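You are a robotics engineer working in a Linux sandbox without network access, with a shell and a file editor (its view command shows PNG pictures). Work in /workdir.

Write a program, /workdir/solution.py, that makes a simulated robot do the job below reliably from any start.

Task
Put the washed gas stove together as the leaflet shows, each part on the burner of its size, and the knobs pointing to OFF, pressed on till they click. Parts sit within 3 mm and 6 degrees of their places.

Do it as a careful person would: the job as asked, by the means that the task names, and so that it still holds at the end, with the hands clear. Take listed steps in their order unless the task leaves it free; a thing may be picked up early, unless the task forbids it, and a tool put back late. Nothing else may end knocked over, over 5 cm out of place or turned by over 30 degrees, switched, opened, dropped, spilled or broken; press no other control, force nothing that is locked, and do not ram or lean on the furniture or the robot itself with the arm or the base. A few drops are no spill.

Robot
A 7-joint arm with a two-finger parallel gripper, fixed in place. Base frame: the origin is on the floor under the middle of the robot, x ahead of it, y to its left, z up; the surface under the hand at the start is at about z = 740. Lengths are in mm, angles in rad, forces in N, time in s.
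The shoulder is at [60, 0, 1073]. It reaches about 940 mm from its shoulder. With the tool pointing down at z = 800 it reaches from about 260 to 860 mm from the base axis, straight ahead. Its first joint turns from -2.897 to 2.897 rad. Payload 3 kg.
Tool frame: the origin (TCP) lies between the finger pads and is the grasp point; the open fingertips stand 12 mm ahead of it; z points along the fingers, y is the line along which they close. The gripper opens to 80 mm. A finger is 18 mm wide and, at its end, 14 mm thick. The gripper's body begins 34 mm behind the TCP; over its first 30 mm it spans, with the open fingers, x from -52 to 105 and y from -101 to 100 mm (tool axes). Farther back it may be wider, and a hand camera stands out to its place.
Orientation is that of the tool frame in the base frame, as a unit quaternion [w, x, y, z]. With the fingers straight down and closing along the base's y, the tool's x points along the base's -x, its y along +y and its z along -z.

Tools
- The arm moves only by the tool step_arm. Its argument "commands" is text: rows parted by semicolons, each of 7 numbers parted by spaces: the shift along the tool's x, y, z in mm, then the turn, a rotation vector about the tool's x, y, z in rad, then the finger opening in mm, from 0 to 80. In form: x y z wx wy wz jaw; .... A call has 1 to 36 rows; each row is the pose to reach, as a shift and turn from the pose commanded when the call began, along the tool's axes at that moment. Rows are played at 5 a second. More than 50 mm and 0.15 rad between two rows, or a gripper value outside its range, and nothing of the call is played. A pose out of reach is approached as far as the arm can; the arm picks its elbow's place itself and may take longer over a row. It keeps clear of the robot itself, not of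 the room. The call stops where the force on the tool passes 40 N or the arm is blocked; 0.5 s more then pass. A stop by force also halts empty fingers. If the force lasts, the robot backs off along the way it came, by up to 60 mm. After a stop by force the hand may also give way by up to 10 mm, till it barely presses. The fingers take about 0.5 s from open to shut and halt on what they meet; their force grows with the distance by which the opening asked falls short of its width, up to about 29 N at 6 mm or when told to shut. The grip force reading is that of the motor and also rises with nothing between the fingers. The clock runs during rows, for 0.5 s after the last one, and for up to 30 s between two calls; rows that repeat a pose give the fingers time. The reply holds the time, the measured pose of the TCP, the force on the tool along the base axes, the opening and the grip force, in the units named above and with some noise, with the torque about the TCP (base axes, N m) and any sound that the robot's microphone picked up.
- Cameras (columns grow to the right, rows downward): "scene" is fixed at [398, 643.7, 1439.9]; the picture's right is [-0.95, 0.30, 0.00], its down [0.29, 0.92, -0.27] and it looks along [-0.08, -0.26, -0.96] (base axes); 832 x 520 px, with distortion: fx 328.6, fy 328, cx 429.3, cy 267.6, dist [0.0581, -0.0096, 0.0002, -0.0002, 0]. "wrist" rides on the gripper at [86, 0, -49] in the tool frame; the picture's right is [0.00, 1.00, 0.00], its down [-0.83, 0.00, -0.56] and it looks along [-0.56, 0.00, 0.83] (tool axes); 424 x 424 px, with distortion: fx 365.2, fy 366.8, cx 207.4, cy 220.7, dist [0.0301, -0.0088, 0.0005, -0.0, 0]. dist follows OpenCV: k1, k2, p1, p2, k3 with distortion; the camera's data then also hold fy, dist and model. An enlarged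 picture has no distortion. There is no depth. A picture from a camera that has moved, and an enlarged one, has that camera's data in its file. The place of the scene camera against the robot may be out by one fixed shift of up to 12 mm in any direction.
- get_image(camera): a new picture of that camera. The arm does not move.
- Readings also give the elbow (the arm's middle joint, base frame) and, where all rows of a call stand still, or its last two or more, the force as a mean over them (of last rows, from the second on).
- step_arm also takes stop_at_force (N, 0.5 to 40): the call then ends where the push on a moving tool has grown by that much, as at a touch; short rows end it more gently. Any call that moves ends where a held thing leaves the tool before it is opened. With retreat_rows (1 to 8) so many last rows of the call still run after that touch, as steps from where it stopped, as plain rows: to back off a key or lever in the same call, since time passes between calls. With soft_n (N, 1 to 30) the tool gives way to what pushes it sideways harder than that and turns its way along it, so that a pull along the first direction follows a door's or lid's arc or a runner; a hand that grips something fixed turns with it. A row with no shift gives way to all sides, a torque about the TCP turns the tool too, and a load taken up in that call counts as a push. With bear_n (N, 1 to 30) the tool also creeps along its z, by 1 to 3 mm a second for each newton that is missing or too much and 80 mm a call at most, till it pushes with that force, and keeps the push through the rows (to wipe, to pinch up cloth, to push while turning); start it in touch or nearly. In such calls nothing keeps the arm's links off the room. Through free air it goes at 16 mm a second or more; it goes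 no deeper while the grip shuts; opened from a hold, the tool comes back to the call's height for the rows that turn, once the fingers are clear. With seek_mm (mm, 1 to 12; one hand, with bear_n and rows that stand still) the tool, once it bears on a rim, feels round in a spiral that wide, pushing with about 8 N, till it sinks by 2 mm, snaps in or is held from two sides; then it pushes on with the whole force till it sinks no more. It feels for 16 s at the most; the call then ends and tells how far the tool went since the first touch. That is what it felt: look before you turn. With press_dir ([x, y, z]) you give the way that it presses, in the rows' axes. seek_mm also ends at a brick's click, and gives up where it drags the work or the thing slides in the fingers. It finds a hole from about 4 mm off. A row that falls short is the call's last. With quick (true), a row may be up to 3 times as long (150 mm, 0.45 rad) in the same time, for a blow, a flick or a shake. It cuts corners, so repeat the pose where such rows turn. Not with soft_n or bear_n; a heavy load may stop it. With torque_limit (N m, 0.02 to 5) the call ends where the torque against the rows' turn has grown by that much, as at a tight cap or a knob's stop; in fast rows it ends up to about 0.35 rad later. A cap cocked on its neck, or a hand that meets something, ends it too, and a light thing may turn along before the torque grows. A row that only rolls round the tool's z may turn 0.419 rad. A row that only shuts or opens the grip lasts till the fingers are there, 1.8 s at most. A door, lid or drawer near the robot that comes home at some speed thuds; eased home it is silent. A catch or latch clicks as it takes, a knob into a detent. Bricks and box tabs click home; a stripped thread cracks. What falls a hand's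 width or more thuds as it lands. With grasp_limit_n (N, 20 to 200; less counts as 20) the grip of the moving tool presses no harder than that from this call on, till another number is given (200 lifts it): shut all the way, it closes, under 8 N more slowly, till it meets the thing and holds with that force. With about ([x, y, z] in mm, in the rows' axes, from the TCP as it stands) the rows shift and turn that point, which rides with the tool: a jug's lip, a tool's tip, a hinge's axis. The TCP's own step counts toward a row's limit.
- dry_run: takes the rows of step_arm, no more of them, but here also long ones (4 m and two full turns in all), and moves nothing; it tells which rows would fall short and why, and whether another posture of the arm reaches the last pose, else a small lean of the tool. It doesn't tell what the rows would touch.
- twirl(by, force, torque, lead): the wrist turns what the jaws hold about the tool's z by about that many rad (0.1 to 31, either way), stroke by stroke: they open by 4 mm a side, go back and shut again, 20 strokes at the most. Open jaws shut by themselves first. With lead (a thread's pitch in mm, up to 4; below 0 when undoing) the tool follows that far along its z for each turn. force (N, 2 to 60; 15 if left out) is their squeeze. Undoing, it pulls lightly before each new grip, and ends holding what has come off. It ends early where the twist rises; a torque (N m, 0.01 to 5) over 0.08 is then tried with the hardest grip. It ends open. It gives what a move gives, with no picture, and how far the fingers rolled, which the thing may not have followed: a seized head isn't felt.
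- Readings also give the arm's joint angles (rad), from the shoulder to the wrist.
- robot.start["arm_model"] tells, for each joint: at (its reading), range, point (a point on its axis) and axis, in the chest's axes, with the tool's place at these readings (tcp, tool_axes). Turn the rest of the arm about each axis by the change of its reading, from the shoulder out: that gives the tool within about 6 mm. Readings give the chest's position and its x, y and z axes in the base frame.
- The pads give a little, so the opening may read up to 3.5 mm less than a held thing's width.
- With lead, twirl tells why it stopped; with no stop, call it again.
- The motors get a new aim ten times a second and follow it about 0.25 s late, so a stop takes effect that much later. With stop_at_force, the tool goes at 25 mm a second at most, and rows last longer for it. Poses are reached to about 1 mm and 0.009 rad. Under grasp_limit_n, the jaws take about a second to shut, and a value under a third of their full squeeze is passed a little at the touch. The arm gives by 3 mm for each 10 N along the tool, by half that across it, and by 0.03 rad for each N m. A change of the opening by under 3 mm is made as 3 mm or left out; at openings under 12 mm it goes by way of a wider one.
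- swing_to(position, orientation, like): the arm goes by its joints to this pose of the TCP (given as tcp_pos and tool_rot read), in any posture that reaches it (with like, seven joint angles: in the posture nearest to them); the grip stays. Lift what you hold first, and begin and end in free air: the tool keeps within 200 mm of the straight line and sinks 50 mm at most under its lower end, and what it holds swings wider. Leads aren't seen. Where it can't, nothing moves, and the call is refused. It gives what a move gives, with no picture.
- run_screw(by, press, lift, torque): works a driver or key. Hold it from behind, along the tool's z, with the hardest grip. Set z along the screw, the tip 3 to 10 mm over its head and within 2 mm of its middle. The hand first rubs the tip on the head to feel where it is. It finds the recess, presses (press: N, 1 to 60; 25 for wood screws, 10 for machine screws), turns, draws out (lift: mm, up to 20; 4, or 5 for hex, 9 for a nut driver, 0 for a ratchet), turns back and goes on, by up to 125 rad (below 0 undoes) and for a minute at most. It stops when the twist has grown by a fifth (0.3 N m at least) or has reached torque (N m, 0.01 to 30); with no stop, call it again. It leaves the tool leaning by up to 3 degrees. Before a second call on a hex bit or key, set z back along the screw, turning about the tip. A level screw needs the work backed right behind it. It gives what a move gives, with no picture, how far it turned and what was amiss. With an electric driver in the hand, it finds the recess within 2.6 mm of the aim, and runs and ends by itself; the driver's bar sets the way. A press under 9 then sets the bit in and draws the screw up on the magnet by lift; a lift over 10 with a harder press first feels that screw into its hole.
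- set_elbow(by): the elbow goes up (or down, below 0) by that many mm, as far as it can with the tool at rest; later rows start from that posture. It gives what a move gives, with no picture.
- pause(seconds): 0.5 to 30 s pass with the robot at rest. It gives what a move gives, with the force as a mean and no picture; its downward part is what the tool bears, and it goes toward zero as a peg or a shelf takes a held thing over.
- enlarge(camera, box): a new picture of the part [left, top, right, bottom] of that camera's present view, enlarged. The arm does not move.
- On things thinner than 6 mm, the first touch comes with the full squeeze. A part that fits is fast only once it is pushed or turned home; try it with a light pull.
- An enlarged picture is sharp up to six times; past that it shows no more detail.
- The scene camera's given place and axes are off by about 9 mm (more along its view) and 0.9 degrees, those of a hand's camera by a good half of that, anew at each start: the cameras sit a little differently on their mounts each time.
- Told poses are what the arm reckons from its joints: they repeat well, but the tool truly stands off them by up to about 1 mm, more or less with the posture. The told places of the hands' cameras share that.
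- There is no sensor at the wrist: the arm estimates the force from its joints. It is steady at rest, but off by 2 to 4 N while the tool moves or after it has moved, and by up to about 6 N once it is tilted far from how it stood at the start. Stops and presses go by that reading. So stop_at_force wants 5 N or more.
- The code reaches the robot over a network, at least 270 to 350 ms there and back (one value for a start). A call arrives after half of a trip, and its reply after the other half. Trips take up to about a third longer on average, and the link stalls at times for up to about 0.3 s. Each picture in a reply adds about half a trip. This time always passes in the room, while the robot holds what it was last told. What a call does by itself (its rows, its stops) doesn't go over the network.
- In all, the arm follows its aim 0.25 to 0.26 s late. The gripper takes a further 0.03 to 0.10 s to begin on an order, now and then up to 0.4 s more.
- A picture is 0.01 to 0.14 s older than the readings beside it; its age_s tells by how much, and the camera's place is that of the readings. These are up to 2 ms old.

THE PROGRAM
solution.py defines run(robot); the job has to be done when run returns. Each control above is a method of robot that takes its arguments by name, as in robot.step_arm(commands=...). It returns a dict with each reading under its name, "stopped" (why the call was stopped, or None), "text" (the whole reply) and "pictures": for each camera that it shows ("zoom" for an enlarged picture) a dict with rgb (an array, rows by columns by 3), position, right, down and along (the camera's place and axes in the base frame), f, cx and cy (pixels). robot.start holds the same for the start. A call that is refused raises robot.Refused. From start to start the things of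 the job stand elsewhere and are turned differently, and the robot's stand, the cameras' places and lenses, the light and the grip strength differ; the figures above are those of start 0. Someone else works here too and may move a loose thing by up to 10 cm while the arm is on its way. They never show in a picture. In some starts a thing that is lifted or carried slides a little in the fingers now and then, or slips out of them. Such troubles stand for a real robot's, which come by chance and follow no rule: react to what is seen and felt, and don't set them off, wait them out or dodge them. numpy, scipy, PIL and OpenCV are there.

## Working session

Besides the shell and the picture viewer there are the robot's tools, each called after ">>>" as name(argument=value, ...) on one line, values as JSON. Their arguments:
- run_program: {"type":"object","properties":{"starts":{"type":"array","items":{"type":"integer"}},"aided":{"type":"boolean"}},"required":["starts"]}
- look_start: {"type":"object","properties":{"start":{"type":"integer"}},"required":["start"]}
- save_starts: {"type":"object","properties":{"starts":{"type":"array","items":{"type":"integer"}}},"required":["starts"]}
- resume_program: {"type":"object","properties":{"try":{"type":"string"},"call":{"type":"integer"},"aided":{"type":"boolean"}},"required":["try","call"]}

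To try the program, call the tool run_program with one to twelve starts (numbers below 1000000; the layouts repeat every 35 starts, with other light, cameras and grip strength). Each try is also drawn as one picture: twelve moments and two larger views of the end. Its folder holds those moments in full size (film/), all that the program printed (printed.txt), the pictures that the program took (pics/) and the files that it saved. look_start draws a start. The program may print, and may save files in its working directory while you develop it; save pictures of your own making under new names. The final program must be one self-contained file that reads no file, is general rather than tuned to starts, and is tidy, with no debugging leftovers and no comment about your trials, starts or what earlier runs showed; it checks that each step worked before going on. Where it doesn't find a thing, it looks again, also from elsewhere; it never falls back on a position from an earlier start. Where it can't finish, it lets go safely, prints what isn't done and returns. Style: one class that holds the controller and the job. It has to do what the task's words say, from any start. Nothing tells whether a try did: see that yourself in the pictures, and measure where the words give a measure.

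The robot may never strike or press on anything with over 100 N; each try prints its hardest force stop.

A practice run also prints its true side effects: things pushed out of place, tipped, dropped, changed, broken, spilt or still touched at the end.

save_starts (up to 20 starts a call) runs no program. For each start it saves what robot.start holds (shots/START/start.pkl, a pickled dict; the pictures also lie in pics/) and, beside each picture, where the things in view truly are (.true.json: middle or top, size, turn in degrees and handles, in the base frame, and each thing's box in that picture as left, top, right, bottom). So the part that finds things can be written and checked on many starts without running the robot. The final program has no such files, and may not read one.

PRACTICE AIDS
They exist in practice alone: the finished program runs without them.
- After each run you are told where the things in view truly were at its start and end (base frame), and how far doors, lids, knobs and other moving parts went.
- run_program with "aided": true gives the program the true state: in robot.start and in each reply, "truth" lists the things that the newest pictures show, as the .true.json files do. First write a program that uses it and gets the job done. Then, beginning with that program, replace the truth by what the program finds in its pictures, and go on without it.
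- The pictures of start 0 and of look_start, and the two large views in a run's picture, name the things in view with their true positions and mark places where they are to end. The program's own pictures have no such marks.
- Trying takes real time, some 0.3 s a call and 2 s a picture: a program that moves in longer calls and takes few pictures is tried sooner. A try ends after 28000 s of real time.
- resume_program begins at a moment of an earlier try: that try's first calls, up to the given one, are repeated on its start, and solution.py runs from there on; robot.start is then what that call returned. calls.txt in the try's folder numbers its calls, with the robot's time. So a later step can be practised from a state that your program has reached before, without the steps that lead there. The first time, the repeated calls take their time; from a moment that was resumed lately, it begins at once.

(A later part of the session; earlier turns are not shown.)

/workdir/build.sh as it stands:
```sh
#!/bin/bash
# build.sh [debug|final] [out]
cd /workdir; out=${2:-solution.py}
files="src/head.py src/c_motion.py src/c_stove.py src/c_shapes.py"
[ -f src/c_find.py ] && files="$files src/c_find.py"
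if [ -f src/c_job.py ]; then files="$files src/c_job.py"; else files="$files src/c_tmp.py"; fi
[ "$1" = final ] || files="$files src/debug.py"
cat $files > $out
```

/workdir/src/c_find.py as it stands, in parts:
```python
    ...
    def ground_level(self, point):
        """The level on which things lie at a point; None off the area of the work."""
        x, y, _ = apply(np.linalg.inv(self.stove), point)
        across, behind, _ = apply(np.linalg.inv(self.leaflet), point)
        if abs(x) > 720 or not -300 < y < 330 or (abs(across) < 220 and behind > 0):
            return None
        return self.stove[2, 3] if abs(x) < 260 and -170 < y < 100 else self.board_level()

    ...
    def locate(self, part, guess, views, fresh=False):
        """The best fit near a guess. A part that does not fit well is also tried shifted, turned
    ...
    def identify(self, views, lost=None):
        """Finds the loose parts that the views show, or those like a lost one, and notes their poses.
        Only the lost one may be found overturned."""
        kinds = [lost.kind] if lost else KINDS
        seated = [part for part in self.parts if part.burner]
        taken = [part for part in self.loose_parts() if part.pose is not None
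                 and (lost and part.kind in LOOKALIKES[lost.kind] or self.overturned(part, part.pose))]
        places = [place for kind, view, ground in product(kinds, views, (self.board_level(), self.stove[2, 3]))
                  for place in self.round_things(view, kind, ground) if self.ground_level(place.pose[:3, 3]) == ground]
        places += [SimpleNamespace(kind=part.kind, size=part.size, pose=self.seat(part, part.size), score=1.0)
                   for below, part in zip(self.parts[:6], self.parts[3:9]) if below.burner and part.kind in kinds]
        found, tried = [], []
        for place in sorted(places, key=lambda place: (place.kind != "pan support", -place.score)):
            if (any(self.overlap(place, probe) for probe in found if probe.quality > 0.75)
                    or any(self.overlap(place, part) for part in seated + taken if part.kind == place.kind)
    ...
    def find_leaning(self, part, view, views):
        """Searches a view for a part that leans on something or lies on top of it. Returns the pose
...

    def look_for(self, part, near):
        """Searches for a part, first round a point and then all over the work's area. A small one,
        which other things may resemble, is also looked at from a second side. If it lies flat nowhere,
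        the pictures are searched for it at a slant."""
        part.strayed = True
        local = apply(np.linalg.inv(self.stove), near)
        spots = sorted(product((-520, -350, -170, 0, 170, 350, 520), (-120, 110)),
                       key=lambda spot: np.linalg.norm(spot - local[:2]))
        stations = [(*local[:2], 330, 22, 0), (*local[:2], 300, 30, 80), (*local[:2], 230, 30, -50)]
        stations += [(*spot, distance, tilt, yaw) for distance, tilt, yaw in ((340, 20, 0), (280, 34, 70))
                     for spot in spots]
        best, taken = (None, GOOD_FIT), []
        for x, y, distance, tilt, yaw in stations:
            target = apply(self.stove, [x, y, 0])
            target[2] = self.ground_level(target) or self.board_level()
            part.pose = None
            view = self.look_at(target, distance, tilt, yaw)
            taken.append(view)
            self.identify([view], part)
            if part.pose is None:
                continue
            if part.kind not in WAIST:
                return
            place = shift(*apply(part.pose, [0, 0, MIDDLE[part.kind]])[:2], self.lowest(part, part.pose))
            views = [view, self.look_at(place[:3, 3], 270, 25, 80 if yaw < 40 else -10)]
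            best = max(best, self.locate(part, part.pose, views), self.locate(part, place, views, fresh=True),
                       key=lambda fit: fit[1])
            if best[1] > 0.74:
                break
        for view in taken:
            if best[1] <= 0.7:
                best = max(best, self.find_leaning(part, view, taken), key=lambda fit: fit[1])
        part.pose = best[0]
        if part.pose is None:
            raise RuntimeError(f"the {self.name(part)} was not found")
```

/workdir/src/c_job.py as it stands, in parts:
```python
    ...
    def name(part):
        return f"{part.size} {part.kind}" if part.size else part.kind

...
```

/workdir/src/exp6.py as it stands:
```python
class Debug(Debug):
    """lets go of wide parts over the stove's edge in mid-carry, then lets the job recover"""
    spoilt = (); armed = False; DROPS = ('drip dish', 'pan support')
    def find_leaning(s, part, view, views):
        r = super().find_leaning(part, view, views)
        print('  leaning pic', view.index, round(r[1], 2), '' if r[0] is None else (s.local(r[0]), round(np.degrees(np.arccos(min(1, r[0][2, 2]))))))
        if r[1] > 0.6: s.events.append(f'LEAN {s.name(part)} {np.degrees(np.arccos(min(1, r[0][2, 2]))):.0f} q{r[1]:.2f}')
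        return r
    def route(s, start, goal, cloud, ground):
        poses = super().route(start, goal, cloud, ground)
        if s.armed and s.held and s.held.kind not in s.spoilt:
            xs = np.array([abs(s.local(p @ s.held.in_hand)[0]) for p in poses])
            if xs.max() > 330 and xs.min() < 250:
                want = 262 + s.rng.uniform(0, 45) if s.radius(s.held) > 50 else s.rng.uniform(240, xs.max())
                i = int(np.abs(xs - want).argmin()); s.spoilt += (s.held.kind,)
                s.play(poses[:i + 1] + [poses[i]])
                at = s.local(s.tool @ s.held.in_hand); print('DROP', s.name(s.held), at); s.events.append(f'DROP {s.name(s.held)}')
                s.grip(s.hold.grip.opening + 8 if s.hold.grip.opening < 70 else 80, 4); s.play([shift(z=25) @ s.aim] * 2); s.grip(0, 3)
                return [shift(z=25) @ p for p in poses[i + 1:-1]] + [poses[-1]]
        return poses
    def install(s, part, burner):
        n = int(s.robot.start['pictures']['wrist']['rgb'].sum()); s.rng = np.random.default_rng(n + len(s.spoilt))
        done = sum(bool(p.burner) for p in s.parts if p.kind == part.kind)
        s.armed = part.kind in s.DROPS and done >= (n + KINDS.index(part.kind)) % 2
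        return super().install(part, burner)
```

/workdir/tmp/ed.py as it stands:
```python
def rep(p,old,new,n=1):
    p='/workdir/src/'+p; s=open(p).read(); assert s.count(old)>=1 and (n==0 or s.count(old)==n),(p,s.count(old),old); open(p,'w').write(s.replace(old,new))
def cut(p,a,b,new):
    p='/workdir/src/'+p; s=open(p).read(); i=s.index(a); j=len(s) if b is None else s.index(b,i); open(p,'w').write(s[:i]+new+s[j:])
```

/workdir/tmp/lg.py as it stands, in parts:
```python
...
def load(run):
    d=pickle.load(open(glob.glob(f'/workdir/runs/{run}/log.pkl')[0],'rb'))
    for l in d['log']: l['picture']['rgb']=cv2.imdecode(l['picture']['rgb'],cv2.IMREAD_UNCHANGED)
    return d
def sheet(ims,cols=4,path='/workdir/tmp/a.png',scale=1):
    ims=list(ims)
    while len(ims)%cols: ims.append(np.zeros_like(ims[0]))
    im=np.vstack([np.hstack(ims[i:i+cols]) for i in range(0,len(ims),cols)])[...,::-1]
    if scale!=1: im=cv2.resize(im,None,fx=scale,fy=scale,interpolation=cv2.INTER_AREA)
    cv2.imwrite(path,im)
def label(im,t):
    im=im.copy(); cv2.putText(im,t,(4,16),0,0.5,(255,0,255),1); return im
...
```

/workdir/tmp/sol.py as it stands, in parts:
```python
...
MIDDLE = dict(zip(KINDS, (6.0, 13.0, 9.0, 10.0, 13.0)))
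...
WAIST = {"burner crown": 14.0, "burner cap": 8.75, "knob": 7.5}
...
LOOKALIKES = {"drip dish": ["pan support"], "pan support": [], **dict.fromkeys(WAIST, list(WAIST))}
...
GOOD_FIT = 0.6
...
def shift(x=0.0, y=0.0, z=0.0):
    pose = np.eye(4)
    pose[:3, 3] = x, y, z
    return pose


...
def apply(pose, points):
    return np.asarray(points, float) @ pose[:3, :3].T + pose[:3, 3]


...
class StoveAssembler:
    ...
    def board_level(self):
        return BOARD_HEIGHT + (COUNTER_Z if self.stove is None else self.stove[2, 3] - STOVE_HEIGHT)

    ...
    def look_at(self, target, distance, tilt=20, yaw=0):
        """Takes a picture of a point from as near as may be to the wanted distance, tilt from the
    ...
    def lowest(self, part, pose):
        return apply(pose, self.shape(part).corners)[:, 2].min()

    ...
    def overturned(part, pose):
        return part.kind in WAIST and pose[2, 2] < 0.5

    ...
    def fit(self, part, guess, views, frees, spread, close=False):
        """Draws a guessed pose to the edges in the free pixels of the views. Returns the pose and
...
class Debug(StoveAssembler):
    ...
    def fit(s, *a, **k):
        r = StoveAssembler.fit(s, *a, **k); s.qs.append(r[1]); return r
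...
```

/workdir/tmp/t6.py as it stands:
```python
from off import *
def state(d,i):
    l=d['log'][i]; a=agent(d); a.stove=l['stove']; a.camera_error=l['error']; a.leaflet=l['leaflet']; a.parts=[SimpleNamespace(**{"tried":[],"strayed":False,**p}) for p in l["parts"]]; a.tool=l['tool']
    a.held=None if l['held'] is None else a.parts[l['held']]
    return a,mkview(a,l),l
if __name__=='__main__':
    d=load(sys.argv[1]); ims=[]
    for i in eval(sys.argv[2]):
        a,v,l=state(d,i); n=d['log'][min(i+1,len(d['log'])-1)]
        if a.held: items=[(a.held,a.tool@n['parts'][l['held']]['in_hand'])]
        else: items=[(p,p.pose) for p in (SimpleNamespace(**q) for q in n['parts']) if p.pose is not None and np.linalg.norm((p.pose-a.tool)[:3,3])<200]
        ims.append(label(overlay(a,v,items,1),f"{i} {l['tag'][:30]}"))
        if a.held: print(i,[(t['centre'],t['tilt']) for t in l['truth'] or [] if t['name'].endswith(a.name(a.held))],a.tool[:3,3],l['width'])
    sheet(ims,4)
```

>>> run_program(starts=[19,7,5,13,22,25], aided=true)

```text
start 19: the program ran to its end; ended at 570 s after 212 calls; force stops 0; side effects: none; picture: runs/044_start19/film.png
truly, at the start (base frame, mm): gas stove middle [417.0, 389.0, 782.0], turned -45.0 degrees; large drip dish middle [839.0, 52.0, 754.0], turned -45.0 degrees; large burner crown middle [223.0, 760.0, 758.0], turned -45.0 degrees; large burner cap middle [706.0, 100.0, 755.0], turned 144.0 degrees; pan support middle [-21.0, 700.0, 775.0], turned -45.0 degrees; small drip dish middle [689.0, -84.0, 754.0], turned 134.0 degrees; small burner crown middle [12.0, 540.0, 754.0], turned -69.0 degrees; small burner cap middle [721.0, 226.0, 755.0], turned -45.0 degrees; pan support middle [156.0, 643.0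, 775.0], turned -30.0 degrees; medium drip dish middle [573.0, 33.0, 754.0], turned 1.0 degrees; medium burner crown middle [93.0, 525.0, 758.0], turned -45.0 degrees; medium burner cap middle [658.0, 177.0, 755.0], turned -45.0 degrees; pan support middle [99.0, 820.0, 775.0], turned -15.0 degrees; stove knob middle [303.0, 723.0, 761.0], turned 47.0 degrees; stove knob middle [776.0, 281.0, 761.0], turned -158.0 degrees; stove knob middle [690.0, 372.0, 753.0], turned -128.0 degrees
truly, at the end (base frame, mm): gas stove middle [417.0, 389.0, 782.0], turned -45.0 degrees; large drip dish middle [316.0, 528.0, 812.0], turned -93.0 degrees; large burner crown middle [223.0, 760.0, 758.0], turned -45.0 degrees; large burner cap middle [706.0, 100.0, 755.0], turned 144.0 degrees; pan support middle [-21.0, 700.0, 775.0], turned -45.0 degrees; small drip dish middle [656.0, 172.0, 761.0], turned -122.0 degrees; small burner crown middle [12.0, 540.0, 754.0], turned -69.0 degrees; small burner cap middle [722.0, 228.0, 755.0], turned -47.0 degrees; pan support middle [156.0, 643.0, 775.0], turned -30.0 degrees; medium drip dish middle [556.0, 287.0, 812.0], turned -40.0 degrees; medium burner crown middle [93.0, 525.0, 758.0], turned -45.0 degrees; medium burner cap middle [658.0, 178.0, 756.0], turned -44.0 degrees; pan support middle [99.0, 820.0, 775.0], turned -15.0 degrees; stove knob middle [303.0, 723.0, 761.0], turned 47.0 degrees; stove knob middle [776.0, 281.0, 761.0], turned -158.0 degrees; stove knob middle [411.0, 262.0, 819.0], turned -121.0 degrees
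 Not done: small drip dish, large burner crown, small burner crown, medium burner crown, large burner cap, small burner cap, medium burner cap, pan support, pan support, pan support, knob, knob, knob aside, DROP small dish, lookfor small dish x4, FAIL small dish x1
calls 212 pics 92 sim 570.2 cpu 325

start 7: the program ran to its end; ended at 1387 s after 503 calls; force stops 0; side effects: none; picture: runs/044_start7/film.png
truly, at the start (base frame, mm): gas stove middle [470.0, -70.0, 782.0], turned -90.0 degrees; large drip dish middle [530.0, -607.0, 754.0], turned -90.0 degrees; large burner crown middle [595.0, 330.0, 758.0], turned -90.0 degrees; large burner cap middle [500.0, -485.0, 755.0], turned -90.0 degrees; pan support middle [380.0, 460.0, 775.0], turned -90.0 degrees; small drip dish middle [348.0, -612.0, 754.0], turned -124.0 degrees; small burner crown middle [335.0, 340.0, 758.0], turned -90.0 degrees; small burner cap middle [570.0, -400.0, 755.0], turned -90.0 degrees; pan support middle [465.0, 295.0, 775.0], turned -75.0 degrees; medium drip dish middle [370.0, -445.0, 754.0], turned -90.0 degrees; medium burner crown middle [337.0, 255.0, 758.0], turned -90.0 degrees; medium burner cap middle [490.0, -390.0, 755.0], turned -90.0 degrees; pan support middle [550.0, 460.0, 775.0], turned -60.0 degrees; stove knob middle [615.0, 234.0, 761.0], turned 161.0 degrees; stove knob middle [678.0, -503.0, 759.0], turned 142.0 degrees; stove knob middle [653.0, -370.0, 761.0], turned 32.0 degrees
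truly, at the end (base frame, mm): gas stove middle [470.0, -70.0, 782.0], turned -90.0 degrees; large drip dish middle [496.0, 100.0, 812.0], turned -84.0 degrees; large burner crown middle [496.0, 100.0, 826.0], turned -90.0 degrees; large burner cap middle [496.0, 100.0, 837.0], turned 179.0 degrees; pan support middle [496.0, -72.0, 833.0], turned -90.0 degrees; small drip dish middle [496.0, -70.0, 812.0], turned 153.0 degrees; small burner crown middle [496.0, -70.0, 826.0], turned -165.0 degrees; small burner cap middle [496.0, -71.0, 837.0], turned -74.0 degrees; pan support middle [496.0, -240.0, 833.0], turned 180.0 degrees; medium drip dish middle [496.0, -240.0, 812.0], turned -108.0 degrees; medium burner crown middle [496.0, -241.0, 826.0], turned 178.0 degrees; medium burner cap middle [496.0, -241.0, 837.0], turned -75.0 degrees; pan support middle [496.0, 99.0, 833.0], turned 0.0 degrees; stove knob middle [366.0, -240.0, 823.0], turned -90.0 degrees; stove knob middle [366.0, 100.0, 823.0], turned -90.0 degrees; stove knob middle [366.0, -70.0, 823.0], turned -90.0 degrees
 The stove is put together. DROP large dish, lookfor large dish x2, FAIL large dish, DROP pan support, lookfor pan support, LEAN pan support 30 q0.76, FAIL pan support, aside x3, lookfor knob x3, FAIL knob x1
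calls 503 pics 176 sim 1386.8 cpu 203

start 5: the program ran to its end; ended at 1234 s after 461 calls; force stops 0; side effects: none; picture: runs/044_start5/film.png
truly, at the start (base frame, mm): gas stove middle [417.0, 318.0, 782.0], turned -45.0 degrees; large drip dish middle [832.0, -32.0, 754.0], turned 43.0 degrees; large burner crown middle [230.0, 696.0, 758.0], turned -47.0 degrees; large burner cap middle [732.0, 46.0, 755.0], turned -45.0 degrees; pan support middle [-16.0, 642.0, 775.0], turned -47.0 degrees; small drip dish middle [730.0, -129.0, 754.0], turned -45.0 degrees; small burner crown middle [34.0, 524.0, 758.0], turned -47.0 degrees; small burner cap middle [721.0, 156.0, 755.0], turned -45.0 degrees; pan support middle [160.0, 581.0, 775.0], turned -32.0 degrees; medium drip dish middle [612.0, -18.0, 754.0], turned -45.0 degrees; medium burner crown middle [54.0, 441.0, 755.0], turned -68.0 degrees; medium burner cap middle [658.0, 106.0, 755.0], turned -45.0 degrees; pan support middle [191.0, 829.0, 775.0], turned -134.0 degrees; stove knob middle [276.0, 647.0, 761.0], turned -153.0 degrees; stove knob middle [853.0, 139.0, 761.0], turned -5.0 degrees; stove knob middle [759.0, 197.0, 761.0], turned 45.0 degrees
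truly, at the end (base frame, mm): gas stove middle [417.0, 318.0, 782.0], turned -45.0 degrees; large drip dish middle [315.0, 457.0, 812.0], turned 30.0 degrees; large burner crown middle [316.0, 457.0, 826.0], turned -2.0 degrees; large burner cap middle [315.0, 457.0, 837.0], turned 18.0 degrees; pan support middle [436.0, 337.0, 833.0], turned 45.0 degrees; small drip dish middle [435.0, 337.0, 812.0], turned -141.0 degrees; small burner crown middle [436.0, 337.0, 826.0], turned -122.0 degrees; small burner cap middle [436.0, 337.0, 837.0], turned -90.0 degrees; pan support middle [556.0, 216.0, 833.0], turned -135.0 degrees; medium drip dish middle [556.0, 217.0, 812.0], turned -66.0 degrees; medium burner crown middle [556.0, 216.0, 826.0], turned -115.0 degrees; medium burner cap middle [556.0, 216.0, 837.0], turned -45.0 degrees; pan support middle [316.0, 457.0, 833.0], turned -45.0 degrees; stove knob middle [223.0, 365.0, 823.0], turned -45.0 degrees; stove knob middle [344.0, 245.0, 823.0], turned -45.0 degrees; stove knob middle [464.0, 124.0, 823.0], turned -45.0 degrees
 The stove is put together. DROP large dish, lookfor large dish, FAIL large dish, lookfor medium cap, DROP pan support, lookfor pan support, LEAN pan support 28 q0.77, FAIL pan support, aside x1
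calls 461 pics 165 sim 1234.3 cpu 210

start 13: the program ran to its end; ended at 1347 s after 522 calls; force stops 0; side effects: none; picture: runs/044_start13/film.png
truly, at the start (base frame, mm): gas stove middle [470.0, -170.0, 782.0], turned -90.0 degrees; large drip dish middle [530.0, -707.0, 754.0], turned -90.0 degrees; large burner crown middle [595.0, 230.0, 758.0], turned -90.0 degrees; large burner cap middle [500.0, -585.0, 755.0], turned -90.0 degrees; pan support middle [380.0, 360.0, 775.0], turned -90.0 degrees; small drip dish middle [375.0, -707.0, 754.0], turned -90.0 degrees; small burner crown middle [313.0, 239.0, 758.0], turned -15.0 degrees; small burner cap middle [570.0, -473.0, 755.0], turned 2.0 degrees; pan support middle [465.0, 195.0, 775.0], turned -75.0 degrees; medium drip dish middle [345.0, -540.0, 754.0], turned -92.0 degrees; medium burner crown middle [337.0, 155.0, 758.0], turned -90.0 degrees; medium burner cap middle [476.0, -477.0, 755.0], turned -170.0 degrees; pan support middle [550.0, 360.0, 775.0], turned -60.0 degrees; stove knob middle [590.0, 145.0, 761.0], turned -90.0 degrees; stove knob middle [678.0, -593.0, 759.0], turned -106.0 degrees; stove knob middle [600.0, -547.0, 761.0], turned -69.0 degrees
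truly, at the end (base frame, mm): gas stove middle [470.0, -170.0, 782.0], turned -90.0 degrees; large drip dish middle [497.0, 1.0, 812.0], turned 66.0 degrees; large burner crown middle [496.0, 0.0, 826.0], turned -90.0 degrees; large burner cap middle [496.0, 0.0, 837.0], turned 180.0 degrees; pan support middle [497.0, -171.0, 833.0], turned -180.0 degrees; small drip dish middle [496.0, -171.0, 812.0], turned -150.0 degrees; small burner crown middle [496.0, -170.0, 826.0], turned -90.0 degrees; small burner cap middle [496.0, -170.0, 837.0], turned -12.0 degrees; pan support middle [496.0, -341.0, 833.0], turned 180.0 degrees; medium drip dish middle [496.0, -339.0, 812.0], turned -142.0 degrees; medium burner crown middle [496.0, -339.0, 826.0], turned 180.0 degrees; medium burner cap middle [496.0, -340.0, 837.0], turned 145.0 degrees; pan support middle [496.0, 0.0, 833.0], turned 1.0 degrees; stove knob middle [366.0, -170.0, 823.0], turned -90.0 degrees; stove knob middle [366.0, -340.0, 823.0], turned -90.0 degrees; stove knob middle [366.0, 0.0, 823.0], turned -90.0 degrees
 The stove is put together. DROP small dish, lookfor small dish, LEAN small dish 26 q0.84, FAIL small dish, lookfor small cap, lookfor medium cap, DROP pan support, lookfor pan support, LEAN pan support 7 q0.73, FAIL pan support, aside x2
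calls 522 pics 190 sim 1346.6 cpu 214

start 22: the program ran to its end; ended at 1315 s after 505 calls; force stops 0; side effects: none; picture: runs/044_start22/film.png
truly, at the start (base frame, mm): gas stove middle [470.0, -170.0, 782.0], turned -90.0 degrees; large drip dish middle [536.0, -710.0, 754.0], turned -89.0 degrees; large burner crown middle [595.0, 230.0, 758.0], turned -90.0 degrees; large burner cap middle [504.0, -588.0, 755.0], turned -89.0 degrees; pan support middle [380.0, 360.0, 775.0], turned -90.0 degrees; small drip dish middle [381.0, -712.0, 754.0], turned -89.0 degrees; small burner crown middle [335.0, 240.0, 758.0], turned -90.0 degrees; small burner cap middle [574.0, -503.0, 755.0], turned -89.0 degrees; pan support middle [465.0, 195.0, 775.0], turned -75.0 degrees; medium drip dish middle [327.0, -537.0, 754.0], turned -57.0 degrees; medium burner crown middle [337.0, 155.0, 758.0], turned -90.0 degrees; medium burner cap middle [493.0, -493.0, 755.0], turned -89.0 degrees; pan support middle [550.0, 360.0, 775.0], turned -60.0 degrees; stove knob middle [590.0, 145.0, 761.0], turned -90.0 degrees; stove knob middle [666.0, -505.0, 761.0], turned -144.0 degrees; drip dish board middle [490.0, -618.0, 744.0], turned -89.0 degrees
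truly, at the end (base frame, mm): gas stove middle [470.0, -170.0, 782.0], turned -90.0 degrees; large drip dish middle [496.0, -1.0, 812.0], turned 52.0 degrees; large burner crown middle [495.0, 0.0, 826.0], turned -91.0 degrees; large burner cap middle [495.0, 0.0, 837.0], turned -179.0 degrees; pan support middle [497.0, -170.0, 833.0], turned 180.0 degrees; small drip dish middle [496.0, -170.0, 812.0], turned -99.0 degrees; small burner crown middle [496.0, -170.0, 826.0], turned -121.0 degrees; small burner cap middle [496.0, -170.0, 837.0], turned -135.0 degrees; pan support middle [497.0, -341.0, 833.0], turned 180.0 degrees; medium drip dish middle [497.0, -340.0, 812.0], turned -102.0 degrees; medium burner crown middle [496.0, -340.0, 826.0], turned 180.0 degrees; medium burner cap middle [496.0, -340.0, 837.0], turned -75.0 degrees; pan support middle [496.0, 0.0, 833.0], turned 0.0 degrees; stove knob middle [366.0, -170.0, 823.0], turned -90.0 degrees; stove knob middle [366.0, 0.0, 823.0], turned -90.0 degrees; stove knob middle [366.0, -340.0, 823.0], turned -90.0 degrees
 The stove is put together. DROP small dish, lookfor small dish, FAIL small dish, DROP pan support, lookfor pan support, LEAN pan support 7 q0.76, FAIL pan support, aside x2, lookfor knob x2
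calls 505 pics 186 sim 1315.2 cpu 130

start 25: the program ran to its end; ended at 1313 s after 474 calls; force stops 0; side effects: none; picture: runs/044_start25/film.png
truly, at the start (base frame, mm): gas stove middle [439.0, 336.0, 782.0], turned -45.0 degrees; large drip dish middle [875.0, 16.0, 754.0], turned -45.0 degrees; large burner crown middle [250.0, 708.0, 758.0], turned -47.0 degrees; large burner cap middle [767.0, 81.0, 755.0], turned -45.0 degrees; pan support middle [4.0, 658.0, 775.0], turned -47.0 degrees; small drip dish middle [765.0, -93.0, 754.0], turned -45.0 degrees; small burner crown middle [52.0, 540.0, 758.0], turned -47.0 degrees; small burner cap middle [757.0, 191.0, 755.0], turned -45.0 degrees; pan support middle [178.0, 595.0, 775.0], turned -32.0 degrees; medium drip dish middle [622.0, 17.0, 754.0], turned -121.0 degrees; medium burner crown middle [111.0, 478.0, 758.0], turned -47.0 degrees; medium burner cap middle [693.0, 141.0, 755.0], turned -45.0 degrees; pan support middle [129.0, 774.0, 775.0], turned -17.0 degrees; stove knob middle [304.0, 642.0, 761.0], turned -47.0 degrees; stove knob middle [907.0, 114.0, 761.0], turned 46.0 degrees; stove knob middle [821.0, 169.0, 761.0], turned 83.0 degrees
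truly, at the end (base frame, mm): gas stove middle [439.0, 336.0, 782.0], turned -45.0 degrees; large drip dish middle [336.0, 474.0, 812.0], turned 52.0 degrees; large burner crown middle [336.0, 474.0, 826.0], turned -77.0 degrees; large burner cap middle [337.0, 474.0, 837.0], turned -48.0 degrees; pan support middle [336.0, 475.0, 833.0], turned -135.0 degrees; small drip dish middle [458.0, 355.0, 812.0], turned -125.0 degrees; small burner crown middle [458.0, 355.0, 826.0], turned 12.0 degrees; small burner cap middle [457.0, 355.0, 837.0], turned -90.0 degrees; pan support middle [579.0, 235.0, 833.0], turned -45.0 degrees; medium drip dish middle [579.0, 235.0, 812.0], turned -96.0 degrees; medium burner crown middle [579.0, 235.0, 826.0], turned -152.0 degrees; medium burner cap middle [580.0, 235.0, 837.0], turned -59.0 degrees; pan support middle [458.0, 355.0, 833.0], turned 45.0 degrees; stove knob middle [366.0, 262.0, 823.0], turned -44.0 degrees; stove knob middle [487.0, 143.0, 823.0], turned -44.0 degrees; stove knob middle [245.0, 381.0, 823.0], turned -45.0 degrees
 The stove is put together. DROP large dish, lookfor large dish x2, FAIL large dish, lookfor medium cap, DROP pan support, lookfor pan support, LEAN pan support 25 q0.73, FAIL pan support, aside x1
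calls 474 pics 168 sim 1312.5 cpu 154
```

```bash
cd /workdir && awk '/DROP/{f=1} f' runs/044_start19/diag.txt | grep -v "leaning pic.* 0.0 $" | cut -c1-170 | head -60; for s in 7 5 13 22 25; do echo "-- $s"; grep -A1 "leaning pic" runs/044_start$s/diag.txt | grep -v "^--" | cut -c1-150 | tail -6; done
```

```text
DROP small drip dish [ 283. -108.   40.]
  LOOKFOR small drip dish pic 38
  found [311. -88. -45.] vs truth [  8.8   5.2 -23. ] tilt 18.7/25 dyaw 0.0
  load pic 37 False w 0.0 q 0.22/0.31 off [ 3.5 -1.   0.9] [ 0.1 -0.4 -0.1] 
  untwist 120 2 [ 0.87  0.11 -0.75] -> [ 0.35  0.08 -0.21] [-0.  0. -0.]
== medium drip dish medium [ 362. -167.  -58.] call 124
  plan c1.3 lean 9->9 w0 yaw 60->6
  locate pic 51 q 0.75 moved [-0.3 -0.  -1.1] vs truth [ 0.6  0.7 -0.6] tilt 0.5/0 dyaw 0.0
  still pic 52 True q 0.83 
  load pic 53 True w 0.8 q 0.48/0.89 off [-9.7 -1.3  2. ] [-2.5 -0.8  0.1] vs truth [-0.4  0.7  0.3] tilt 2.8/4 dyaw 0.0
  load pic 54 True w 0.4 q 0.88/0.88 off [-9.5 -1.1  1.4] [-2.9 -0.1  0.1] vs truth [-0.3  0.5  0.9] tilt 0.7/1 dyaw 0.0
    put err [0.4 0.3 3.6] entry [-0.1 -0.2] F [-1.1, -1.1, 1.6] w 0.4
  locate pic 55 q 0.75 moved [ 0.5  0.  -0.1] vs truth [ 0.6  0.7 -0.1] tilt 0.1/0 dyaw 0.0
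  misplacement [ 0.5 -0.1  0.1  0. ]
  SEATED vs truth [0.1 0.7 0. ] tilt 0.0/0 dyaw 0.0
== small drip dish small [314. -85. -64.] call 139
  plan c10.7 lean 38->31 w0 yaw -80->-35
  locate pic 56 q 0.25 moved [ 1.1 -2.  -0.4] vs truth [-57.1 -47.9 -13.7] tilt 0.1/174 dyaw 0.0
  LOOKFOR small drip dish pic 57
  found [325.  -5. -54.] vs truth [ 5.4  3.2 -3.1] tilt 8.7/174 dyaw 0.0
  plan c1.0 lean 1->9 w0 yaw 62->4
  locate pic 58 q 0.53 moved [-8.6  2.7  3.3] vs truth [-2.2  5.6  0.3] tilt 1.1/174 dyaw 0.0
  LOOKFOR small drip dish pic 59
  found [323. -10. -48.] vs truth [-0.4  0.4  3. ] tilt 15.8/174 dyaw 0.0
  plan c1.2 lean 9->9 w0 yaw 116->47
  locate pic 60 q 0.59 moved [-0.5 -0.7  3.9] vs truth [0.8 0.  7.1] tilt 1.2/174 dyaw 0.0
  LOOKFOR small drip dish pic 61
  leaning pic 61 0.54 (array([322., -12., -43.]), 9)
  leaning pic 62 0.54 (array([322., -11., -44.]), 8)
  leaning pic 63 0.53 (array([322., -11., -44.]), 3)
  leaning pic 64 0.47 (array([322., -13., -46.]), 4)
  leaning pic 65 0.55 (array([322., -11., -43.]), 9)
  leaning pic 66 0.41 (array([157.,  -4., -20.]), 33)
  leaning pic 67 0.37 (array([171.,  13.,  59.]), 41)
  leaning pic 68 0.34 (array([381., -33., -28.]), 32)
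  leaning pic 69 0.35 (array([664.,  68., -18.]), 43)
  leaning pic 70 0.37 (array([-163.,    3.,  -27.]), 16)
  leaning pic 71 0.42 (array([33., 96., 76.]), 31)
  leaning pic 72 0.41 (array([-250., -102.,   88.]), 17)
  leaning pic 73 0.36 (array([-173.,   12.,   61.]), 35)
  leaning pic 74 0.3 (array([-504., -135.,  -45.]), 13)
  leaning pic 75 0.38 (array([-337.,   83.,   14.]), 32)
  leaning pic 76 0.34 (array([-507.,   -2.,  -13.]), 21)
  leaning pic 77 0.37 (array([-490.,   12.,   28.]), 22)
  leaning pic 78 0.47 (array([323., -11., -47.]), 11)
  leaning pic 79 0.54 (array([323., -12., -43.]), 10)
  leaning pic 80 0.35 (array([200., -30.,  13.]), 23)
  leaning pic 81 0.4 (array([164.,  13., -29.]), 33)
  leaning pic 82 0.42 (array([323., -12., -50.]), 6)
  leaning pic 83 0.29 (array([553., 219., -25.]), 35)
  leaning pic 84 0.37 (array([ 106., -271.,  -45.]), 27)
  leaning pic 85 0.43 (array([ 12., 132.,  -1.]), 45)
  leaning pic 86 0.36 (array([-163.,   -2.,  -25.]), 16)
  leaning pic 87 0.39 (array([-171.,    9.,  -22.]), 17)
  leaning pic 88 0.32 (array([-322.,  -45.,  -17.]), 27)
  leaning pic 89 0.33 (array([-325.,   29.,  -28.]), 28)
  leaning pic 90 0.35 (array([-473.,  -80.,   -1.]), 16)
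  leaning pic 91 0.38 (array([-496.,   60.,    1.]), 59)
Stopped: the small drip dish was not found
Not done: small drip dish, large burner crown, small burner crown, medium burner crown, large burner cap, small burner cap, medium burner cap, pan support, pan support, p
-- 7
  leaning pic 96 0.0 
  leaning pic 97 0.0 
  leaning pic 98 0.0 
  leaning pic 99 0.0 
  leaning pic 100 0.76 (array([-263.,  -73.,   21.]), 30)
  found [-263.  -73.   21.] vs truth [-0.3  0.2  0.7] tilt 29.5/30 dyaw 1.7
-- 5
  leaning pic 108 0.0 
  leaning pic 109 0.0 
  leaning pic 110 0.24 (array([-333.,  -15.,    9.]), 45)
  leaning pic 111 0.0 
  leaning pic 112 0.77 (array([-261.,  -53.,   23.]), 28)
  found [-261.  -53.   23.] vs truth [-0.1  0.5 -0.4] tilt 28.5/29 dyaw -1.3
-- 13
  leaning pic 39 0.21 (array([141.,  34.,  20.]), 46)
  leaning pic 40 0.41 (array([-297.,  -82.,   10.]), 31)
  leaning pic 41 0.84 (array([299., -82., -19.]), 26)
  found [299. -82. -19.] vs truth [-0.8 -0.   1. ] tilt 26.1/26 dyaw 0.0
  leaning pic 114 0.73 (array([-272.,   18.,    5.]), 7)
  found [-272.   18.    5.] vs truth [-0.3 -0.6  0.1] tilt 7.3/7 dyaw 0.4
-- 22
  leaning pic 88 0.76 (array([-277.,   24.,    4.]), 7)
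  found [-277.   24.    4.] vs truth [ 0.5 -0.5  0.7] tilt 7.4/7 dyaw -0.2
-- 25
  leaning pic 103 0.0 
  leaning pic 104 0.0 
  leaning pic 105 0.0 
  leaning pic 106 0.0 
  leaning pic 107 0.73 (array([-272.,   37.,   26.]), 25)
  found [-272.   37.   26.] vs truth [-0.4 -0.3  0.9] tilt 25.0/25 dyaw -2.5
```

```bash
cd /workdir/tmp && ../build.sh debug tmp/sol.py && python - <<'EOF'
from t6 import *
d=load('044_start19')
for i in range(37,58):
    l=d['log'][i]; t=[t for t in l['truth'] if t['name']=='small drip dish']
    print(i,l['call'],l['tag'][:28],[(np.round(x['centre']).tolist(),x['tilt']) for x in t], l['tool'][:3,3].round())
ims=[]
for i in (38,39,40,48,49,50,51,52,53,56,57,58):
    l=d['log'][i]; ims.append(label(l['picture']['rgb'],f"{i} {l['tag'][:26]}"))
sheet(ims,4,scale=0.7)
EOF
```

```text
37 94 check_load<check_load<carry< [([586.0, 119.0, 790.0], 25)] [482. 367. 858.]
38 98 look_at<look_for<look_for<ch [([586.0, 119.0, 790.0], 25)] [ 408.  377. 1047.]
39 100 look_at<look_for<look_for<ch [([586.0, 119.0, 790.0], 25)] [ 468.  360. 1013.]
40 102 look_at<look_for<look_for<ch [([586.0, 119.0, 790.0], 25)] [410. 407. 951.]
41 104 look_at<look_for<look_for<ch [([586.0, 119.0, 790.0], 25)] [482. 452. 998.]
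42 106 look_at<look_for<look_for<ch [([586.0, 119.0, 790.0], 25)] [ 321.  289. 1056.]
43 108 look_at<look_for<look_for<ch [([586.0, 119.0, 790.0], 25)] [595. 341. 998.]
44 110 look_at<look_for<look_for<ch [([586.0, 119.0, 790.0], 25)] [371. 566. 998.]
45 112 look_at<look_for<look_for<ch [([586.0, 119.0, 790.0], 25)] [ 431.  182. 1056.]
46 114 look_at<look_for<look_for<ch [([586.0, 119.0, 790.0], 25)] [ 213.  400. 1056.]
47 116 look_at<look_for<look_for<ch [([586.0, 119.0, 790.0], 25)] [719. 223. 998.]
48 118 look_at<look_for<look_for<ch [([586.0, 119.0, 790.0], 25)] [245. 660. 991.]
49 120 look_at<look_for<look_for<ch [([586.0, 119.0, 790.0], 25)] [553.  68. 996.]
50 124 look_at<install_all [([586.0, 119.0, 790.0], 25)] [ 557.  106. 1003.]
51 126 approach<take<install<instal [([586.0, 119.0, 790.0], 25)] [638.  -2. 835.]
52 128 still_there<still_there<take [([586.0, 119.0, 790.0], 25)] [631.   1. 790.]
53 132 check_load<check_load<take<i [([598.0, 118.0, 786.0], 33)] [628.   2. 801.]
54 134 check_load<check_load<carry< [([656.0, 172.0, 761.0], 174)] [577. 229. 856.]
55 139 install<install<install<inst [([656.0, 172.0, 761.0], 174)] [582. 217. 891.]
56 141 approach<take<install<instal [([656.0, 172.0, 761.0], 174)] [548.  58. 819.]
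57 143 look_at<look_for<look_for<ap [([656.0, 172.0, 761.0], 174)] [557. 117. 988.]
```

View /workdir/tmp/a.png

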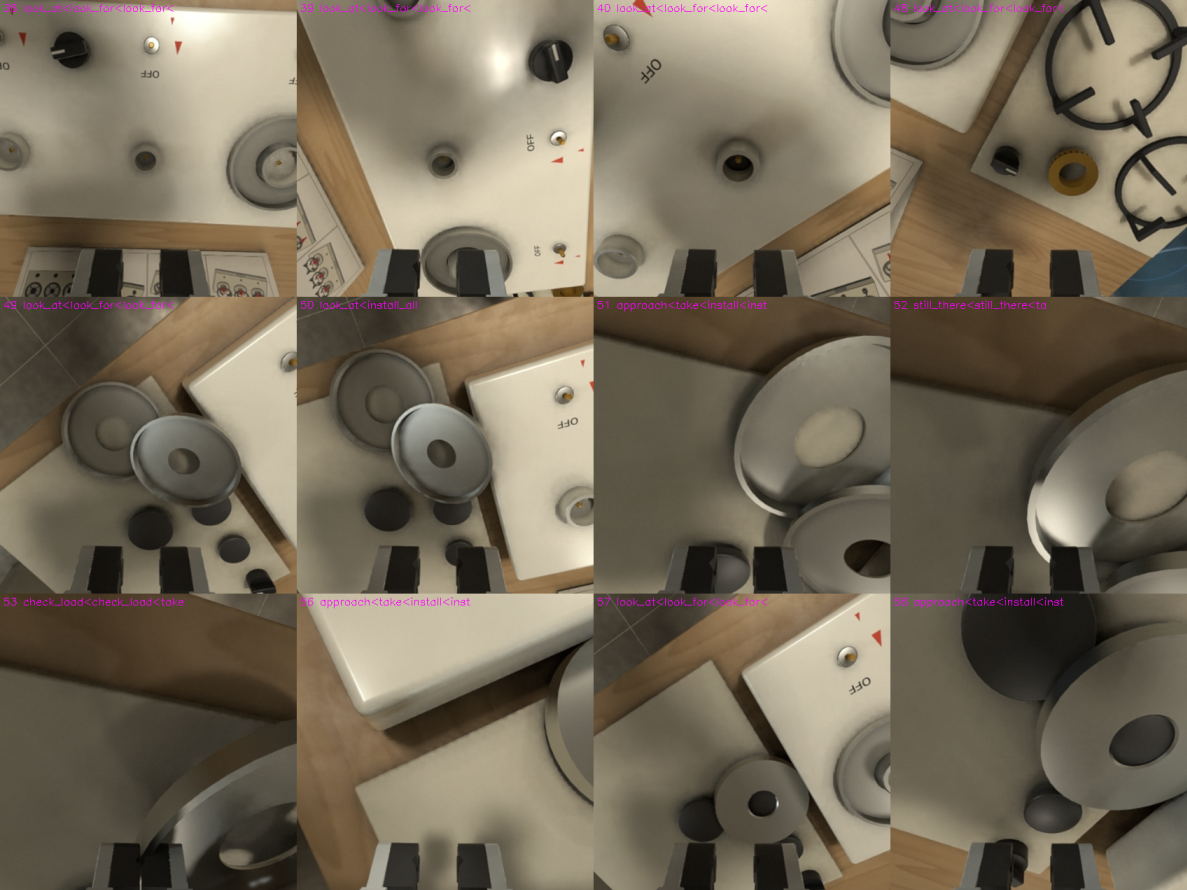

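```bash
cd /workdir && cat > tmp/e3.py <<'EOF'
from ed import *
cut('c_find.py','    def look_for(',None if '# ----' not in open('/workdir/src/c_find.py').read().split('def look_for(')[1] else '\n    # ----','''    def look_for(self, part, near):
        """Searches for a part, first round a point and then all over the work's area. What is found
        is also looked at from a second side. If it lies flat nowhere, it is searched for at a slant."""
        part.strayed = True
        local = apply(np.linalg.inv(self.stove), near)
        spots = sorted(product((-520, -350, -170, 0, 170, 350, 520), (-120, 110)),
                       key=lambda spot: np.linalg.norm(spot - local[:2]))
        stations = [(*local[:2], 330, 22, 0), (*local[:2], 300, 30, 80), (*local[:2], 230, 30, -50)]
        stations += [(*spot, distance, tilt, yaw) for distance, tilt, yaw in ((340, 20, 0), (280, 34, 70))
                     for spot in spots]
        best, views = (None, GOOD_FIT), []
        for x, y, distance, tilt, yaw in stations:
            target = apply(self.stove, [x, y, 0])
            target[2] = self.ground_level(target) or self.board_level()
            part.pose = None
            views.append(self.look_at(target, distance, tilt, yaw))
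            self.identify(views[-1:], part)
            if part.pose is None:
                continue
            place = shift(*apply(part.pose, [0, 0, MIDDLE[part.kind]])[:2], self.lowest(part, part.pose))
            pair = [views[-1], self.look_at(place[:3, 3], 270, 25, 80 if yaw < 40 else -10)]
            fits = [self.locate(part, part.pose, pair), self.locate(part, place, pair, fresh=True)]
            if part.kind not in WAIST:
                fits += [self.find_leaning(part, pair[0], pair), (part.pose, GOOD_FIT)]
                part.pose = max(fits, key=lambda fit: fit[1])[0]
                return
            best = max(best, *fits, key=lambda fit: fit[1])
            if best[1] > 0.74:
                break
        for view in views:
            if best[1] <= 0.7:
                best = max(best, self.find_leaning(part, view, views), key=lambda fit: fit[1])
        part.pose = best[0]
        if part.pose is None:
            raise RuntimeError(f"the {self.name(part)} was not found")
''')
rep('c_find.py','''                 and (lost and part.kind in LOOKALIKES[lost.kind] or self.overturned(part, part.pose))]''',
'''                 and (lost and part.kind in LOOKALIKES[lost.kind] or part.strayed and part.pose[2, 2] < 0.98)]''')
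rep('c_find.py','''        Only the lost one may be found overturned."""''','''        Only the lost one may be found overturned, and a stray one that is known to lean stays as noted."""''')
EOF
cd tmp && python e3.py && ../build.sh debug tmp/sol.py && tail -c 400 ../src/c_find.py && head -c 200 ../src/c_job.py && export OMP_NUM_THREADS=1 && python - <<'EOF'
from t6 import *
d=load('044_start19')
a,v,l=state(d,49); _,v2,_=state(d,50)
part=[p for p in a.parts if p.kind=='drip dish' and p.size=='small'][0]
a.identify([v],part); print(apply(part.pose,[0,0,6]).round(1),tilt(part.pose))
place = shift(*apply(part.pose, [0, 0, MIDDLE[part.kind]])[:2], a.lowest(part, part.pose))
for pose,q in (a.locate(part,part.pose,[v,v2]),a.locate(part,place,[v,v2],fresh=True),a.find_leaning(part,v,[v,v2])):
    print(round(q,2),apply(pose,[0,0,6]).round(1),round(tilt(pose),1))
EOF
```

```text
turn
            best = max(best, *fits, key=lambda fit: fit[1])
            if best[1] > 0.74:
                break
        for view in views:
            if best[1] <= 0.7:
                best = max(best, self.find_leaning(part, view, views), key=lambda fit: fit[1])
        part.pose = best[0]
        if part.pose is None:
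            raise RuntimeError(f"the {self.name(part)} was not found")
    # ------------------------------------------------------------------ choosing grips

    def grips(self, part, for_pressing, finely):
        """Ways to hold a part: the tool's pose in the part's [594.8 124.2 767. ] 18.730296056200363
0.89 [586.9 120.  789.1] 24.3
0.67 [593.1 123.4 770.1] 19.4
0.9 [586.7 119.9 789.5] 24.4
```

```bash
cd /workdir && echo >> src/c_find.py && sed -i "s/DROPS = ('drip dish', 'pan support')/DROPS = ('drip dish', 'burner crown', 'burner cap', 'pan support')/" src/exp6.py && ./build.sh final tmp/f.py && awk 'length>120' tmp/f.py; grep -n -B3 -A2 "choosing grips" tmp/f.py; ./build.sh debug && cat src/exp6.py >> solution.py && python -c "import solution; print('ok')"
```

```text
1041-        if part.pose is None:
1042-            raise RuntimeError(f"the {self.name(part)} was not found")
1043-
1044:    # ------------------------------------------------------------------ choosing grips
1045-
1046-    def grips(self, part, for_pressing, finely):
ok
```

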